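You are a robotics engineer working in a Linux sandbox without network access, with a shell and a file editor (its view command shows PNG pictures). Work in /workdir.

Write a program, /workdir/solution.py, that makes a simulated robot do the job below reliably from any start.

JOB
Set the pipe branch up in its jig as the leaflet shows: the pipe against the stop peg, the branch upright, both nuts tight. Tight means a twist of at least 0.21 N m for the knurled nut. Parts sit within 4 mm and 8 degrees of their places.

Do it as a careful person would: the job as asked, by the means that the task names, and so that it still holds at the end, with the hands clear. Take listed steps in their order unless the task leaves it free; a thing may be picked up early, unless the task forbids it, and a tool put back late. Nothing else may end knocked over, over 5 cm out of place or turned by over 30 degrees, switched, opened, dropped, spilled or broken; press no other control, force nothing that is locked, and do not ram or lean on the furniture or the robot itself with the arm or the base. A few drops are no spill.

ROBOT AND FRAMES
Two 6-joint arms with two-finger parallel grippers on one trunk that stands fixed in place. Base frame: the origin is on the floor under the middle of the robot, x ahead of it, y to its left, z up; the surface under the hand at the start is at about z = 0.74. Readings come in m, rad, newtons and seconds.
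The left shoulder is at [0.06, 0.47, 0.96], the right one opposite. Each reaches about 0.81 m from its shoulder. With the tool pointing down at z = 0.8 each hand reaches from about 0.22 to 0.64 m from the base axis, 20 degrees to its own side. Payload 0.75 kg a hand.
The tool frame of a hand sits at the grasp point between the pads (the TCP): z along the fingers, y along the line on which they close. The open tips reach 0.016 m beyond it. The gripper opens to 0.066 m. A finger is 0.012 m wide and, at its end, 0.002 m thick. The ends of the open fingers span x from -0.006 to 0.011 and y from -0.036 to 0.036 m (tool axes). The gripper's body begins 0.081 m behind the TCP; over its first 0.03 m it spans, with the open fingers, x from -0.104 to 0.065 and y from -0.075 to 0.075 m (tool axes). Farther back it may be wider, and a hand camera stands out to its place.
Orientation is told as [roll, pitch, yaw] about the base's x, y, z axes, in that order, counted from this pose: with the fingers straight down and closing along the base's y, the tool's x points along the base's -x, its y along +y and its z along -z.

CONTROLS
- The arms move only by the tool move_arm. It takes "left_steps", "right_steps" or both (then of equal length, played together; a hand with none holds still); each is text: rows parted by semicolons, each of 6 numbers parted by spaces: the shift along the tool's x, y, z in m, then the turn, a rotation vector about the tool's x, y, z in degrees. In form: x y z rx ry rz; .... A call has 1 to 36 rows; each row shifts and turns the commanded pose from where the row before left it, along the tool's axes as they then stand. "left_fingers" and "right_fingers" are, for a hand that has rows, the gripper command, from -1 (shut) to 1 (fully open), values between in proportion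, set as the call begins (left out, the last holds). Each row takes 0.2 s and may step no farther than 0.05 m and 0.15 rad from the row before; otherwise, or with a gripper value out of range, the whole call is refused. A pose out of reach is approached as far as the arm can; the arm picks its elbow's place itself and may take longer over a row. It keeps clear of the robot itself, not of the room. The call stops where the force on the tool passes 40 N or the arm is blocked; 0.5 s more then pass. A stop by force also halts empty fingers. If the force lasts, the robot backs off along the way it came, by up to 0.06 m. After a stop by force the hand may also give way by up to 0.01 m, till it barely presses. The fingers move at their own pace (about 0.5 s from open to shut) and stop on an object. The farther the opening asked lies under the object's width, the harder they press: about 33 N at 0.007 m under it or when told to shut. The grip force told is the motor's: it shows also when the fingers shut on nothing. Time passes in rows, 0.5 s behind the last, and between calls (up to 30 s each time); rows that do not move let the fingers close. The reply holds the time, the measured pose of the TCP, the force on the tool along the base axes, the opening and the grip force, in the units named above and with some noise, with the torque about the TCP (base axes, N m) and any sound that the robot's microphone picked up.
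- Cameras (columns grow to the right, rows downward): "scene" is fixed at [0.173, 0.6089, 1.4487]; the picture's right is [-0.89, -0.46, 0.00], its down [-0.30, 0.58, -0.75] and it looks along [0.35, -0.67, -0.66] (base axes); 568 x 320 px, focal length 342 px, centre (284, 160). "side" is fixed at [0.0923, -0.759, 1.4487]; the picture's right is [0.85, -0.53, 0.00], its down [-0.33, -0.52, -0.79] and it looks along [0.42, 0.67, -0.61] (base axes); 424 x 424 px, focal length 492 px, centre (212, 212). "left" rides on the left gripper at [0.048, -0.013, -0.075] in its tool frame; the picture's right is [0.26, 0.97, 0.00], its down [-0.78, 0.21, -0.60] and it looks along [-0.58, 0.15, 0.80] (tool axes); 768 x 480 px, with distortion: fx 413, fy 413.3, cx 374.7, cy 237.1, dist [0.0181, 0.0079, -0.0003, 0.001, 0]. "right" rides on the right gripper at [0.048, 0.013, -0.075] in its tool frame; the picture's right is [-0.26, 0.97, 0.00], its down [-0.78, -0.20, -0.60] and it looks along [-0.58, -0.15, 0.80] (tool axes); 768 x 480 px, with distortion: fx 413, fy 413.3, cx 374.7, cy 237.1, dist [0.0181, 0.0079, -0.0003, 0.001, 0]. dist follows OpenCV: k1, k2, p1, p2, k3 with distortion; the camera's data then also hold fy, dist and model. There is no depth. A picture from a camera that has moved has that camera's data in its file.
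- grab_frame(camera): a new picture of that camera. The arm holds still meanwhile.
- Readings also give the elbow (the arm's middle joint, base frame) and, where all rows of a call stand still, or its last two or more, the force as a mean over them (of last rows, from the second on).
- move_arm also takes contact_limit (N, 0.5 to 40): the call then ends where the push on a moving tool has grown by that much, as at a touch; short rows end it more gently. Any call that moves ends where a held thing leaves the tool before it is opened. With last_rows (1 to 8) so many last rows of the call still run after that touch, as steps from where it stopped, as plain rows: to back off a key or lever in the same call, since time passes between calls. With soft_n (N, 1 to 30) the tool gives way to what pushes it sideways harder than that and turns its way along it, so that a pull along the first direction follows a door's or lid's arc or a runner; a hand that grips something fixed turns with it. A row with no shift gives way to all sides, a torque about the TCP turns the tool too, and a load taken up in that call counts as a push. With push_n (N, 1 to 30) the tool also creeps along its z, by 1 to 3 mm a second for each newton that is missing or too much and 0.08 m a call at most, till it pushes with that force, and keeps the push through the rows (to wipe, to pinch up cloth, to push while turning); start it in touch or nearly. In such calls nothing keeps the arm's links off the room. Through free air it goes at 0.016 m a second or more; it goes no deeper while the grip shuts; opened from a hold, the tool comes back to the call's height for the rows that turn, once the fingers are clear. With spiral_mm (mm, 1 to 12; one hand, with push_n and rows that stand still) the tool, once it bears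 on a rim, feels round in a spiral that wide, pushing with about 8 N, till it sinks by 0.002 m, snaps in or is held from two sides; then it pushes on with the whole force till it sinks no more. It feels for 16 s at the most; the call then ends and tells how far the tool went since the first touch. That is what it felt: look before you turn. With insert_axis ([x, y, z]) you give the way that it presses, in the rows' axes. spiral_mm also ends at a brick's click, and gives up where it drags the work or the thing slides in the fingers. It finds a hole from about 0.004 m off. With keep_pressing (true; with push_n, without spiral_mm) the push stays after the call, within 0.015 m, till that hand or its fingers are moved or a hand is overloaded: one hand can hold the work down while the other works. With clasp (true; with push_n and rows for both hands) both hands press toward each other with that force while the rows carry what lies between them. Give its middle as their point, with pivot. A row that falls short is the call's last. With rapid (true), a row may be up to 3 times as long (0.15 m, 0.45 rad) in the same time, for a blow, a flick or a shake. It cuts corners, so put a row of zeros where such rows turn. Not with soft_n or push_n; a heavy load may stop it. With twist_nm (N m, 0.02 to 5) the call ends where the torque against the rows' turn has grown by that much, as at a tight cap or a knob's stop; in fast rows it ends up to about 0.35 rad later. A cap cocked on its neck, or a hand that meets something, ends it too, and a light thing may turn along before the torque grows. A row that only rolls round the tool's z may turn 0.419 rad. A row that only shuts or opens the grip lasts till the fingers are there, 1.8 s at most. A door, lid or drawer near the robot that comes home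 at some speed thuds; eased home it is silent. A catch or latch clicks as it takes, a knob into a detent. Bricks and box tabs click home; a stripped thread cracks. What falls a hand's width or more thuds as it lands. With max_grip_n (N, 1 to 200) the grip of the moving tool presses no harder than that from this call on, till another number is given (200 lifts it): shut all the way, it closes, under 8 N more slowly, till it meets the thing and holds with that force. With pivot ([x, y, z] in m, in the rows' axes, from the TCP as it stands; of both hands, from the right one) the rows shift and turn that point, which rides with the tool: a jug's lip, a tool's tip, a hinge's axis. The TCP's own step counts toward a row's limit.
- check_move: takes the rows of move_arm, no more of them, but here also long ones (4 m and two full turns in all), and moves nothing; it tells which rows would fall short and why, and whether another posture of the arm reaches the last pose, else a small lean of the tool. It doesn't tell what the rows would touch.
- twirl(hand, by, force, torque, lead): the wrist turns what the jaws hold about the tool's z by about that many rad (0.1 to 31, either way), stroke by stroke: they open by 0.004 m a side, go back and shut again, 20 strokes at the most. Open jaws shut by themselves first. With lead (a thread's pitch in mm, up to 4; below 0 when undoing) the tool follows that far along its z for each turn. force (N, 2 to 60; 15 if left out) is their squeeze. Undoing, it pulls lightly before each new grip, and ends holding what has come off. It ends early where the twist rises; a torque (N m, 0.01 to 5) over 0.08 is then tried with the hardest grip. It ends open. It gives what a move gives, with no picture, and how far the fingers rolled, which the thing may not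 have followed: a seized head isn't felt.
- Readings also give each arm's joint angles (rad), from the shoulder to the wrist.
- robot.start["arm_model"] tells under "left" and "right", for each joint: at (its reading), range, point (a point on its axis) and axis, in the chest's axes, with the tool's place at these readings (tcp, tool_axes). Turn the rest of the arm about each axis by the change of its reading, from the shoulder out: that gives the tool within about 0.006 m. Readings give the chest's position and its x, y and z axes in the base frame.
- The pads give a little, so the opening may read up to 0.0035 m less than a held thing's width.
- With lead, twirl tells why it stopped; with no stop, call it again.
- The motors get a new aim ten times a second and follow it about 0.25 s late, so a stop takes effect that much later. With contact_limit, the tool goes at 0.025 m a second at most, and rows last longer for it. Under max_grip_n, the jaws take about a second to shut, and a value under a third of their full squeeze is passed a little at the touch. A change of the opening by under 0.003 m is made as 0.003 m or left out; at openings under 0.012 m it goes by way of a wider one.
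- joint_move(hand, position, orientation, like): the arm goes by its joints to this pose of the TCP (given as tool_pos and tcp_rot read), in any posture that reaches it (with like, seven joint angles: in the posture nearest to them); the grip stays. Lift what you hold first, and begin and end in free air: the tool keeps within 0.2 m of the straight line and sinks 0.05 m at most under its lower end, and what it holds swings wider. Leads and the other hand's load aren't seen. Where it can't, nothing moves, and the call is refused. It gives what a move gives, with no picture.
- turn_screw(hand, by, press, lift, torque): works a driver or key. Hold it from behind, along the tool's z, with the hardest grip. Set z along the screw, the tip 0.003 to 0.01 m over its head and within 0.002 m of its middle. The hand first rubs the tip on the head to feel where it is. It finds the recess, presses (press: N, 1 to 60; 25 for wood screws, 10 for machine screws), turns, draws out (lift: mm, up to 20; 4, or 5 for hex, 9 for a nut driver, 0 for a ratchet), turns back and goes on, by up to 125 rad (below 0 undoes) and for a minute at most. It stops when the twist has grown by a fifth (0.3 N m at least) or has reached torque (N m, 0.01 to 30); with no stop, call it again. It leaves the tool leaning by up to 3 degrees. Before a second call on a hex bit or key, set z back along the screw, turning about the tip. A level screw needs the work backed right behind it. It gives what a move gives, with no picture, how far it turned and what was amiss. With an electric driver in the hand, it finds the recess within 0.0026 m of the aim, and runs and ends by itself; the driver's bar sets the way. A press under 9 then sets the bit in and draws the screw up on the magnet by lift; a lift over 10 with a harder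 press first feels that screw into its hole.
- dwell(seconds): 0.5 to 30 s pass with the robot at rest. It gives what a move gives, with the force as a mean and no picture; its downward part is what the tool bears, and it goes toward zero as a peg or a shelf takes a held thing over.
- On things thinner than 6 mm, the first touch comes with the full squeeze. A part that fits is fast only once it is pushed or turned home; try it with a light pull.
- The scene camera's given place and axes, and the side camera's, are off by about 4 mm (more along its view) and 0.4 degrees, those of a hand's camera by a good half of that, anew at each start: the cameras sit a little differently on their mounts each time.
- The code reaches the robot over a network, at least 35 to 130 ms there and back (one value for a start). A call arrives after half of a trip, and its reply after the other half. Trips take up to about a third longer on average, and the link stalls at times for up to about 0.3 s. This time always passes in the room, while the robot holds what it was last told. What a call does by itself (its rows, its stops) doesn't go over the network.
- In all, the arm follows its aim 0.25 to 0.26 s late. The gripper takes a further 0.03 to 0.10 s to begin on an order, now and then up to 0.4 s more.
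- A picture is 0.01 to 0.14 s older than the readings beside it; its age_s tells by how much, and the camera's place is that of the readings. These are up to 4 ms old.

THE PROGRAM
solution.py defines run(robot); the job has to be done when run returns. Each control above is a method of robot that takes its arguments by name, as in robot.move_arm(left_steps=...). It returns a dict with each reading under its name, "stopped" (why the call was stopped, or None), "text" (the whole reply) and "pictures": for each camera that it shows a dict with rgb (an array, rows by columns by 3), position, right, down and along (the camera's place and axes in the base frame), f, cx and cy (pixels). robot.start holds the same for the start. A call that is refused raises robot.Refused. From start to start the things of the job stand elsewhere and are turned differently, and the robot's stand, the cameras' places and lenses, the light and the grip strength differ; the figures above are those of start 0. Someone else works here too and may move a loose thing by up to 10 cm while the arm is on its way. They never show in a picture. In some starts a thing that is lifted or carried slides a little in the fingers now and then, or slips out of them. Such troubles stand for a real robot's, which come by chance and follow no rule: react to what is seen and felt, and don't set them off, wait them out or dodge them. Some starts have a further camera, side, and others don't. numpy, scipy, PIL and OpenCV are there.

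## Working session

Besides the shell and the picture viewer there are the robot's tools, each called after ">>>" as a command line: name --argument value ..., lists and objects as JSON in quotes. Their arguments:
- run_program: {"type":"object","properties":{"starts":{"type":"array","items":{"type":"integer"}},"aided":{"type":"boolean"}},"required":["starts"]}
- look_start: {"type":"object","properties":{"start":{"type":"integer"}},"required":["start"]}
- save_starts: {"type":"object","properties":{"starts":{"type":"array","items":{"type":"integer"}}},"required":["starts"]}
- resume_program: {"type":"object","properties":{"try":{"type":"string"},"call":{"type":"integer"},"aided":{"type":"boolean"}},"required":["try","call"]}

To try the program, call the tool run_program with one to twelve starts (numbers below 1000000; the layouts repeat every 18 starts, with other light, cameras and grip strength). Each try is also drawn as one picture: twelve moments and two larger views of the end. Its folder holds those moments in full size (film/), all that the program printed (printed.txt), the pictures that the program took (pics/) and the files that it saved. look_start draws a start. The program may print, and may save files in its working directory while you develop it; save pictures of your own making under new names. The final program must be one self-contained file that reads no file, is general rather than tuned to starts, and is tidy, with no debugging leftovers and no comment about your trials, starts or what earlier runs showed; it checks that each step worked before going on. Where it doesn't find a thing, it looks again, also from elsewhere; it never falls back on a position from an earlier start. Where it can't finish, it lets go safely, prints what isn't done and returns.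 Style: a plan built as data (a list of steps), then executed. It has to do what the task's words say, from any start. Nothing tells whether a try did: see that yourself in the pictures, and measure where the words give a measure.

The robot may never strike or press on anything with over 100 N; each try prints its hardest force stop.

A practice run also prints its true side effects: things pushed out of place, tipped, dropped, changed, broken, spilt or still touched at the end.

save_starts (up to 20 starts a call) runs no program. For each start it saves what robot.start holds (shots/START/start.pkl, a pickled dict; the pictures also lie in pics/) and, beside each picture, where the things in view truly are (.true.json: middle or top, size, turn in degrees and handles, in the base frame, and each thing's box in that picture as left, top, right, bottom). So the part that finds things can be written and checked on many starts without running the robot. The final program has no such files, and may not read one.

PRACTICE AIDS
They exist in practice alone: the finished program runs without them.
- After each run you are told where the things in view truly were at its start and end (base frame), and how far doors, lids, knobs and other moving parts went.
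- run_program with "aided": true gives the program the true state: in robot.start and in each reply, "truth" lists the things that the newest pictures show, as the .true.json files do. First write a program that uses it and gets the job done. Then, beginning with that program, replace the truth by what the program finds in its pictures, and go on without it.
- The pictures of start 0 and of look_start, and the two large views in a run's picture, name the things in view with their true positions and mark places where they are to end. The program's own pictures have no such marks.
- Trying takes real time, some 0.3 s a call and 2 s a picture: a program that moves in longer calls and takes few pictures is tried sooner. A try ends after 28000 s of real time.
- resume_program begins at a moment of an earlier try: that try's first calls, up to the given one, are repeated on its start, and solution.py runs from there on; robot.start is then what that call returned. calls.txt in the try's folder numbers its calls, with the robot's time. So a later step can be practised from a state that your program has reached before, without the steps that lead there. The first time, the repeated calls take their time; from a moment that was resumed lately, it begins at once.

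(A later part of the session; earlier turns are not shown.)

```bash
cd /workdir && ls -la . src dev && wc -l src/*
```

```text
.:
total 88
drwxr-xr-x  9 agent agent  4096 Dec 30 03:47 .
drwxr-xr-x 22 root  root   4096 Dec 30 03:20 ..
drwxr-xr-x  2 agent agent  4096 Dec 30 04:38 dev
drwxr-xr-x  2 agent agent  4096 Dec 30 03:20 pics
drwxr-xr-x 43 agent agent  4096 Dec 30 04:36 runs
drwxr-xr-x 20 agent agent  4096 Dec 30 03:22 shots
-rw-r--r--  1 agent agent 48217 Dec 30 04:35 solution.py
drwxr-xr-x  2 agent agent  4096 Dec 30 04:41 src
drwxr-xr-x  3 agent agent  4096 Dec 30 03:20 start0
drwxr-xr-x  2 agent agent  4096 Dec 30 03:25 v

dev:
total 608
drwxr-xr-x 2 agent agent   4096 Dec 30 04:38 .
drwxr-xr-x 9 agent agent   4096 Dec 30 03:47 ..
-rw-r--r-- 1 agent agent  49165 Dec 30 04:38 built.py
-rw-r--r-- 1 agent agent    836 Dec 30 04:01 e1.py
-rw-r--r-- 1 agent agent   1463 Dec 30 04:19 e2.py
-rw-r--r-- 1 agent agent   2179 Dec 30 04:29 e3.py
-rw-r--r-- 1 agent agent   1689 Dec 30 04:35 e4.py
-rw-r--r-- 1 agent agent   1381 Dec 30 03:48 fitfinger.py
-rw-r--r-- 1 agent agent    424 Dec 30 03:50 fitfinger2.py
-rw-r--r-- 1 agent agent   1098 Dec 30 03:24 geo.py
-rw-r--r-- 1 agent agent 467483 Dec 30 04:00 jigfits.pkl
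-rw-r--r-- 1 agent agent   3539 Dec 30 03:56 kfit.py
-rw-r--r-- 1 agent agent   2488 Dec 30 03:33 kin.py
-rw-r--r-- 1 agent agent   1052 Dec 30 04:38 lib.py
-rw-r--r-- 1 agent agent   1354 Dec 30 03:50 mask.py
-rw-r--r-- 1 agent agent    488 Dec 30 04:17 mk.py
-rw-r--r-- 1 agent agent   1208 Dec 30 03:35 mont.py
-rw-r--r-- 1 agent agent   7143 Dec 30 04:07 pm.py
-rw-r--r-- 1 agent agent    703 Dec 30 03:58 refit.py
-rw-r--r-- 1 agent agent   3009 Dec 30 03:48 shapefit.py
-rw-r--r-- 1 agent agent   1182 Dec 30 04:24 sv.py
-rw-r--r-- 1 agent agent   2695 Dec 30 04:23 t1.py
-rw-r--r-- 1 agent agent   2061 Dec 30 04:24 t2.py
-rw-r--r-- 1 agent agent   1234 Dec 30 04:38 t3.py
-rw-r--r-- 1 agent agent    419 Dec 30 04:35 t4.py

src:
total 92
drwxr-xr-x 2 agent agent  4096 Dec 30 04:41 .
drwxr-xr-x 9 agent agent  4096 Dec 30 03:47 ..
-rw-r--r-- 1 agent agent  2183 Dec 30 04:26 00_head.py
-rw-r--r-- 1 agent agent  8115 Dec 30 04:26 10_shapes.py
-rw-r--r-- 1 agent agent  8602 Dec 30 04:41 20_things.py
-rw-r--r-- 1 agent agent  2159 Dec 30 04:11 25_belief.py
-rw-r--r-- 1 agent agent 10291 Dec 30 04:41 30_vision.py
-rw-r--r-- 1 agent agent 10911 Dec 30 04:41 40_arm.py
-rw-r--r-- 1 agent agent  4040 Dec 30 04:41 45_view.py
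-rw-r--r-- 1 agent agent  7687 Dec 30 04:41 50_search.py
-rw-r--r-- 1 agent agent  4498 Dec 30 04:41 60_plan.py
-rw-r--r-- 1 agent agent 11022 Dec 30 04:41 70_bench.py
   96 src/00_head.py
  182 src/10_shapes.py
  187 src/20_things.py
   64 src/25_belief.py
  198 src/30_vision.py
  224 src/40_arm.py
   86 src/45_view.py
  165 src/50_search.py
   95 src/60_plan.py
  227 src/70_bench.py
 1524 total
```

```bash
cd /workdir && cat src/00_head.py src/10_shapes.py src/20_things.py
```

```text
"""Set the pipe branch up in its jig.

Lengths are in metres (drawings in millimetres), angles in radians, poses are
4 x 4 matrices in the base frame unless a name says otherwise.
"""
from dataclasses import dataclass, field
from functools import cached_property
from itertools import product

import cv2
import numpy as np
from scipy.optimize import minimize
from scipy.spatial import ConvexHull
from scipy.spatial.transform import Rotation

MM = 0.001
DEG = np.pi / 180
UP = np.array([0.0, 0.0, 1.0])


# ---------------------------------------------------------------- poses

def pose(rot=None, pos=(0, 0, 0)):
    out = np.eye(4)
    if rot is not None:
        out[:3, :3] = rot
    out[:3, 3] = pos
    return out


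def shift(x=0.0, y=0.0, z=0.0):
    return pose(pos=(x, y, z))


def turn(vector):
    return pose(cv2.Rodrigues(np.asarray(vector, float))[0])


def rot_x(angle):
    return turn((angle, 0, 0))


def rot_y(angle):
    return turn((0, angle, 0))


def rot_z(angle):
    return turn((0, 0, angle))


def inverse(a):
    return pose(a[:3, :3].T, -a[:3, :3].T @ a[:3, 3])


def carry(a, points):
    return np.asarray(points, float) @ a[:3, :3].T + a[:3, 3]


def nudge(step):
    """The pose of a small step: three shifts, then a rotation vector."""
    return shift(*step[:3]) @ turn(step[3:])


def step_of(a):
    return np.r_[a[:3, 3], Rotation.from_matrix(a[:3, :3]).as_rotvec()]


def adjoint(a):
    """Takes a small step in the frame a to the same motion in a's parent frame."""
    out = np.zeros((6, 6))
    out[:3, :3] = out[3:, 3:] = a[:3, :3]
    out[:3, 3:] = np.cross(a[:3, 3], a[:3, :3].T).T
    return out


def some(points, count):
    """At most so many of the points, always the same ones."""
    return np.random.default_rng(0).permutation(points)[:count]


def unit(v):
    return v / np.maximum(np.linalg.norm(v, axis=-1, keepdims=True), 1e-12)


def wrap(angle, period=2 * np.pi):
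    return (angle + period / 2) % period - period / 2


def lean(a):
    """How far the z axis of a pose leans from the vertical."""
    return np.arccos(np.clip(a[2, 2], -1, 1))


def heading(a):
    return np.arctan2(a[1, 0] - a[0, 1], a[0, 0] + a[1, 1])


# ---------------------------------------------------------------- solids

def polygon_distance(corners, points):
    """Signed distance of plane points from a polygon, below zero inside."""
    a, side = corners, np.roll(corners, -1, 0) - corners
    dx, dy = points[:, :1] - a[:, 0], points[:, 1:] - a[:, 1]
    t = np.clip((dx * side[:, 0] + dy * side[:, 1]) / (side ** 2).sum(1), 0, 1)
    gap = np.hypot(dx - t * side[:, 0], dy - t * side[:, 1]).min(1)
    crossed = ((dy >= 0) != (dy >= side[:, 1])) & ((dx * side[:, 1] < dy * side[:, 0]) == (side[:, 1] > 0))
    return np.where(crossed.sum(1) % 2 == 1, -gap, gap)


def line_points(a, b):
    count = int(np.linalg.norm(b - a) / MM + 0.63) + 1
    return a + np.outer((np.arange(count) + 0.5) / count, b - a), np.tile(unit(b - a), (count, 1))


def loop_points(place, radius):
    """Points and tangents of the closed curve place(angle)."""
    count = int(2 * np.pi * radius / (0.7 * MM)) + 6
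    angle = np.arange(count) * 2 * np.pi / count
    return place(angle), unit(place(angle + 0.01) - place(angle - 0.01))


def ring_points(radius, z):
    return loop_points(lambda a: np.c_[radius * np.cos(a), radius * np.sin(a), z + 0 * a], radius)


class Lathe:
    """A profile of (radius, height) corners, listed anticlockwise, turned about z."""

    def __init__(self, profile, at=np.eye(4), rings=None):
        self.profile, self.at = np.array(profile, float) * MM, at
        self.rings = range(len(profile)) if rings is None else rings
        radius, z = self.profile[:, 0].max(), self.profile[:, 1]
        self.box = np.array([[-radius, -radius, z.min()], [radius, radius, z.max()]])
        self.section = self.profile.copy()
        self.section[self.profile[:, 0] == 0, 0] = -radius

    def distance(self, p):
        return polygon_distance(self.section, np.c_[np.hypot(p[:, 0], p[:, 1]), p[:, 2]])

    def creases(self):
        return [ring_points(*self.profile[k]) for k in self.rings if self.profile[k, 0] > 0]

    def outlines(self, eye):
        out = []
        for (r0, z0), (r1, z1) in zip(self.profile, np.roll(self.profile, -1, 0)):
            if z1 - z0 < 1.9 * MM or r0 == 0:
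                continue
            cosine = (r0 + (r1 - r0) * (eye[2] - z0) / (z1 - z0)) / max(np.hypot(eye[0], eye[1]), 1e-9)
            if abs(cosine) < 0.95:
                for angle in np.arctan2(eye[1], eye[0]) + np.arccos(cosine) * np.array([-1, 1]):
                    way = np.array([np.cos(angle), np.sin(angle), 0])
                    out.append(line_points(r0 * way + z0 * UP, r1 * way + z1 * UP))
        return out


class Prism:
    """A polygon in x and z, drawn out along y to both sides."""

    def __init__(self, corners, thickness, at=np.eye(4)):
        self.corners, self.half, self.at = np.array(corners, float) * MM, thickness * MM / 2, at
        self.box = np.insert([self.corners.min(0), self.corners.max(0)], 1, [-self.half, self.half], axis=1)

    def distance(self, p):
        flat, deep = polygon_distance(self.corners, p[:, ::2]), np.abs(p[:, 1]) - self.half
        return np.minimum(np.maximum(flat, deep), 0) + np.hypot(np.maximum(flat, 0), np.maximum(deep, 0))

    def creases(self):
        near, far = (np.insert(self.corners, 1, y, axis=1) for y in (-self.half, self.half))
        pairs = ((near, np.roll(near, -1, 0)), (far, np.roll(far, -1, 0)), (near, far))
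        return [line_points(a, b) for starts, ends in pairs for a, b in zip(starts, ends)]

    def outlines(self, eye):
        return []


class Hull:
    """The convex hull of some corners; only the listed pairs of them count as edges."""

    def __init__(self, corners, edges=(), at=np.eye(4)):
        self.corners, self.edges, self.at = np.array(corners, float) * MM, edges, at
        self.faces = np.unique(ConvexHull(self.corners).equations.round(7), axis=0)
        self.box = np.array([self.corners.min(0), self.corners.max(0)])

    def distance(self, p):
        return (p @ self.faces[:, :3].T + self.faces[:, 3]).max(1)

    def creases(self):
        return [line_points(self.corners[a], self.corners[b]) for a, b in self.edges]

    def outlines(self, eye):
        return []


def at_mm(x=0.0, y=0.0, z=0.0):
    return shift(x * MM, y * MM, z * MM)


def rod(radius, low, high, at=np.eye(4), rings=None):
    return Lathe([(0, low), (radius, low), (radius, high), (0, high)], at, rings)


def brick(x0, x1, y0, y1, z0, z1):
    return Prism([(x0, z0), (x1, z0), (x1, z1), (x0, z1)], y1 - y0, at_mm(y=(y0 + y1) / 2))


class Shape:
    """Solids less their bores, with the edges by which a camera knows them."""

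    def __init__(self, solids, bores=(), curves=()):
        self.solids, self.bores = solids, bores
        self.creases = list(curves) + [(carry(s.at, p), t @ s.at[:3, :3].T)
                                       for s in (*solids, *bores) for p, t in s.creases()]
        corners = np.vstack([carry(s.at, list(product(*s.box.T))) for s in solids])
        self.box = np.array([corners.min(0), corners.max(0)])
        self.corners = np.array(list(product(*self.box.T)))
        self.middle = self.box.mean(0)
        self.radius = np.linalg.norm(self.box[1] - self.middle)

    def bored(self, p):
        """How deep points lie in a bore."""
        depth = np.full(len(p), -np.inf)
        for bore in self.bores:
            local = carry(inverse(bore.at), p)
            near = ((local > bore.box[0] - MM) & (local < bore.box[1] + MM)).all(1)
            if near.any():
                inside = bore.box[1, 0] - np.hypot(local[near, 0], local[near, 1])
                depth[near] = np.maximum(depth[near], inside)
        return depth

    def distance(self, p):
        whole = np.min([s.distance(carry(inverse(s.at), p)) for s in self.solids], axis=0)
        return np.maximum(whole, self.bored(p))

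    def lattice(self, step, margin=0.0):
        """Points on a grid through the shape's box, and their distances from the shape."""
        low, high = self.box[0] - margin, self.box[1] + margin
        axes = [np.linspace(a, b, int((b - a) / step) + 2) for a, b in zip(low, high)]
        points = np.stack(np.meshgrid(*axes), -1).reshape(-1, 3)
        return points, self.distance(points)

    @cached_property
    def skin(self):
        points, distance = self.lattice(2 * MM)
        return points[(distance < 0.3 * MM) & (distance > -2 * MM)]

    @cached_property
    def halo(self):
        points, distance = self.lattice(4 * MM, 12 * MM)
        return points[(distance > 7 * MM) & (distance < 12 * MM)]

    def edges(self, eye):
        """Points, tangents and the number of the edge that each belongs to."""
        edges = self.creases + [(carry(s.at, p), t @ s.at[:3, :3].T) for s in self.solids
                                for p, t in s.outlines(carry(inverse(s.at), eye))]
        number = np.concatenate([np.full(len(p), k) for k, (p, _) in enumerate(edges)])
        return np.vstack([p for p, _ in edges]), np.vstack([t for _, t in edges]), number

    def hides(self, points, eye):
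        """Which points the shape hides from the eye."""
        hidden = np.zeros(len(points), bool)
        share = np.r_[0.01, 0.03, np.linspace(0.06, 0.97, 12)]
        for solid in self.solids:
            back = inverse(solid.at)
            start = carry(back, points)
            way = carry(back, eye) - start + 1e-12
            low, high = (solid.box[0] - start) / way, (solid.box[1] - start) / way
            enter = np.maximum(np.minimum(low, high).max(1), 0)
            leave = np.minimum(np.maximum(low, high).min(1), 1)
            rays = np.flatnonzero((leave > enter + 0.002) & ~hidden)
            if len(rays):
                t = enter[rays, None] + (leave - enter)[rays, None] * share
                probe = (start[rays, None] + t[..., None] * way[rays, None]).reshape(-1, 3)
                inside = solid.distance(probe) < -0.12 * MM
                if self.bores and inside.any():
                    inside[inside] = self.bored(carry(solid.at, probe[inside])) < -0.12 * MM
                hidden[rays] = inside.reshape(t.shape).any(1)
        return hidden



# ---------------------------------------------------------------- the jig and its parts
# The world frame lies on the table under the middle of the clamped pipe, with the pipe along y.

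PLATE_TOP = 15.5
DOWEL_X, DOWEL_Y = 36, 98
STUD_X, STUD_Y, STUD_TOP = 36.15, 60, PLATE_TOP + 91.1
HEEL_X, HEEL_TOP = 68.1, PLATE_TOP + 62.4
PEG_Y = -128.55
PIPE_RADIUS = 21
PIPE_AXIS = PLATE_TOP + 41.7


def jig_shape():
    def on_plate(x, y):
        return at_mm(x, y, PLATE_TOP)

    solids = [brick(-58, 85.8, -154.9, 154.9, 0, PLATE_TOP)]
    dowel = [(0, 0), (3.8, 0), (3.8, 11.7), (2.65, 15.1), (0, 15.1)]
    stud = [(0, 0), (3.8, 0), (3.8, 89.5), (3.1, 91.1), (0, 91.1)]
    heel = [(0, 0), (7.85, 0), (7.85, 62.3), (3, 62.3), (3, 73.7), (1.5, 76), (0, 76)]
    for end in (-1, 1):
        solids += [Lathe(stud, on_plate(STUD_X, end * STUD_Y), rings=[1, 3]),
                   Lathe(heel, on_plate(HEEL_X, end * STUD_Y), rings=[1, 2, 5])]
        for side in (-1, 1):
            solids += [Lathe(dowel, on_plate(side * DOWEL_X, end * DOWEL_Y), rings=[1, 3]),
                       rod(5.2, 0, 1.3, on_plate(13.9 + side * 59.9, end * 142.9), rings=[2])]
    return Shape(solids, [rod(5.9, 0, PLATE_TOP, at_mm(y=PEG_Y), rings=[2])])


def vee_shape():
    half = [(46, 0), (46, 9.7), (26, 9.7), (26, 34), (22, 34)]
    outline = half + [(0, 11.9)] + [(-x, z) for x, z in half[::-1]]
    return Shape([Prism(outline, 24)], [rod(4.3, 0, 9.7, at_mm(x)) for x in (-DOWEL_X, DOWEL_X)])


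def strap_shape():
    return Shape([brick(-45.5, 45.5, -11, 11, 0, 9.8)],
                 [rod(4.55, 0, 9.8, at_mm(2.5)), rod(3.5, 0, 9.8, at_mm(34.5))])


def cut_curve(radius, pipe_axis):
    """Where an upright cylinder meets the top of the pipe, which lies along x at that height."""
    r, big = radius * MM, PIPE_RADIUS * MM
    return loop_points(lambda a: np.c_[r * np.cos(a), r * np.sin(a),
                                       pipe_axis * MM + np.sqrt(big ** 2 - (r * np.sin(a)) ** 2)], r)


def pipe_shape():
    along_x = rot_y(np.pi / 2)
    mouths = [ring_points(19 * MM, end * 120 * MM) for end in (-1, 1)]
    curves = [(carry(along_x, p), carry(along_x, t)) for p, t in mouths] + [cut_curve(10, 0)]
    return Shape([rod(PIPE_RADIUS, -120, 120, along_x)], curves=curves)


SADDLE_AXIS = -12.4


def saddle_shape():
    profile = [(7.9, 0), (17, 0), (17, 29.6), (12.2, 29.6), (10.9, 28.3), (10.9, 16.5), (7.9, 16.5)]
    mouth = rod(PIPE_RADIUS - 0.2, -20, 20, at_mm(z=SADDLE_AXIS) @ rot_y(np.pi / 2), rings=[])
    return Shape([Lathe(profile, rings=[2, 4, 6])], [mouth], [cut_curve(17, SADDLE_AXIS)])


def flange_shape():
    profile = [(10.9, 0), (16, 0), (16, 8), (29, 8), (29, 18), (7.8, 18), (7.8, 12), (10.9, 12)]
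    return Shape([Lathe(profile)], [rod(2.75, 8, 18, rot_z(a * DEG) @ at_mm(22.4)) for a in (45, 135, 225, 315)])


def peg_shape():
    return Shape([Lathe([(0, 0), (4.2, 0), (5.6, 1.6), (5.6, 14), (8, 14), (8, 62), (0, 62)], rings=[1, 2, 4, 5])])


def branch_shape():
    profile = [(7.8, 0), (9.4, 0), (10.5, 1.3), (10.5, 58.7), (9.4, 60), (7.8, 60)]
    return Shape([Lathe(profile, rings=[0, 2, 3, 5])])


def nut_shape():
    return Shape([Lathe([(4.3, 0), (8, 0), (8, 5.4), (15, 5.4), (15, 16), (4.3, 16)])])


JIG = jig_shape()
PINCH = at_mm(3.0, 0, 9.5)      # the middle of what the pads grip, in the tool frame


def turns(count):
    return np.array([rot_z(2 * np.pi * k / count) for k in range(count)])


class Kind:
    """A kind of part.

    twins: the turns that leave it as it was; lookalikes: those that change only its details.
    rests: the ways in which it can lie, the usual one first.
    pinches: (frame whose y is the closing line, width in mm, cost), one for each set of twins.
    """

    def __init__(self, name, shape, tint, twins, rests, pinches, lookalikes=turns(1)):
        self.name, self.shape, self.tint = name, shape, tint
        self.twins, self.lookalikes, self.round = twins, lookalikes, len(twins) > 12
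        self.rests = [shift(z=-carry(r, shape.skin)[:, 2].min()) @ r for r in rests]
        ways = [rot_y(angle) @ inverse(PINCH) for angle in np.arange(0, 360, 7.5) * DEG]
        self.grips = np.array([frame @ way for frame, _, _ in pinches for way in ways])
        self.widths = np.repeat([width * MM for _, width, _ in pinches], len(ways))
        self.costs = np.repeat([cost for _, _, cost in pinches], len(ways))

    def misfit(self, a, b):
        """The distance and the angle between two poses, twins counting as the same."""
        distance = np.linalg.norm(carry(a, self.shape.middle) - carry(b, self.shape.middle))
        between = inverse(a) @ b @ self.twins
        cosine = between[:, 2, 2] if self.round else (np.trace(between, axis1=1, axis2=2) - 2) / 2
        return distance, np.arccos(np.clip(cosine.max(), -1, 1))


def across(places, width, headings=(0,), about=rot_z):
    """Pinches at these places, each (x, z, cost), closing at these headings in degrees."""
    return [(at_mm(x, 0, z) @ about(angle * DEG), width, cost) for x, z, cost in places for angle in headings]


UPRIGHT, ON_SIDE, ON_HEAD = np.eye(4), rot_x(np.pi / 2), rot_x(np.pi)
ROLLS = np.array([rot_x(angle * DEG) for angle in range(0, 360, 20)])

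VEE = Kind("vee block", vee_shape(), "orange", turns(2), [UPRIGHT, ON_SIDE, ON_HEAD],
           across([(0, 24, 0)], 52, [90]) + across([(17, 15, 0.3), (-17, 15, 0.3), (0, 10, 0.6)], 24))
PEG = Kind("stop peg", peg_shape(), "red", turns(24), [UPRIGHT, ON_SIDE, ON_HEAD],
           across([(0, 42, 0), (0, 53, 0.3)], 16))
PIPE = Kind("pipe", pipe_shape(), "grey", turns(2), [UPRIGHT],
            across([(0, 0, 0), (12, 0, 1), (-12, 0, 1)], 42, range(0, 180, 10), rot_x), ROLLS)
SADDLE = Kind("saddle", saddle_shape(), "dark", turns(2), [UPRIGHT, ON_SIDE, ON_HEAD],
              across([(0, 19, 0), (0, 23, 0.5)], 34, range(0, 180, 15)), turns(18)[:9])
STRAP = Kind("strap", strap_shape(), "dark", turns(1), [UPRIGHT, ON_SIDE],
             across([(x, z, abs(x) / 60 + (z - 8) / 3) for x in (-22, -8, 8) for z in (8, 9.5, 11)], 22, (0, 180)),
             turns(2))
NUT = Kind("nut", nut_shape(), "brass", turns(24), [UPRIGHT, ON_HEAD, ON_SIDE],
           across([(0, 11, 0), (0, 13, 0.4)], 30))
BRANCH = Kind("branch pipe", branch_shape(), "dark", turns(24), [UPRIGHT, ON_SIDE],
              across([(0, 40, 0), (0, 51, 0.3)], 21))
FLANGE = Kind("flange", flange_shape(), "light", turns(4), [UPRIGHT, ON_HEAD],
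              across([(0, 13, 0), (0, 15, 0.4)], 58, range(0, 90, 15)), turns(24)[:6])


# ---------------------------------------------------------------- the hand

WIDEST = 66 * MM


def finger_tips(opening):
    """The ends of both fingers, with the edges that the hand's camera sees sharply."""
    corners = [(9.2, 0, 15.8), (-0.8, 0, 15.8), (9.2, 1.7, 15.8), (-0.8, 1.7, 15.8),
               (17, 4.4, -25), (17, 20.7, -25), (-15.2, 4, -25), (-15.2, 20.7, -25)]
    return Shape([Hull([(x, side * (y + opening / MM / 2 - 0.1), z) for x, y, z in corners],
                       [(0, 1), (0, 4), (2, 5), (1, 6)]) for side in (1, -1)])


def finger_hulls(opening):
    """Convex solids that together enclose both fingers."""
    wedge = [(x, y, 15.8) for x in (9.2, -0.8) for y in (0, 1.7)] + list(product((19.9, -20.5), (5.7, 27.7), [-40]))
    knuckle = [(18.3 + 10.3 * np.cos(a), y, -49.6 + 10.3 * np.sin(a))
               for a in np.arange(12) * np.pi / 6 for y in (5.8, 26)]
    root = list(product((-26, 21), (6, 26), (-40, -80)))
    return [Hull([(x, side * (y + opening / MM / 2), z) for x, y, z in corners])
            for side in (1, -1) for corners in (wedge, knuckle, root)]


def box_points(xs, ys, zs, step):
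    points, distance = Shape([brick(*xs, *ys, *zs)]).lattice(step * MM)
    return points[distance > -0.1 * MM]


def finger_points(opening):
    """Points on the ends of both fingers."""
    points = []
    for back in (0, 4, 8, 14, 20, 28, 36, 46, 56, 66, 78):
        share = min(back / 56, 1)
        for x, y, side in product(np.linspace(-4 - 17 * share, 9.5 + 17 * share, 3 + back // 14),
                                  (5 * share, 2 + 26 * share), (1, -1)):
            points.append((x, side * (y + opening / MM / 2), 16 - back))
    return np.array(points) * MM


# The gripper's rail, camera, bracket and wrist.
HAND_POINTS = np.vstack([box_points((-31, 28), (-75, 75), (-105, -77), 19),
                         box_points((28, 66), (-36, 36), (-105, -70), 18),
                         box_points((-104, -50), (-22, 22), (-135, -88), 23),
                         box_points((-35, 35), (-35, 35), (-200, -130), 35)])
```

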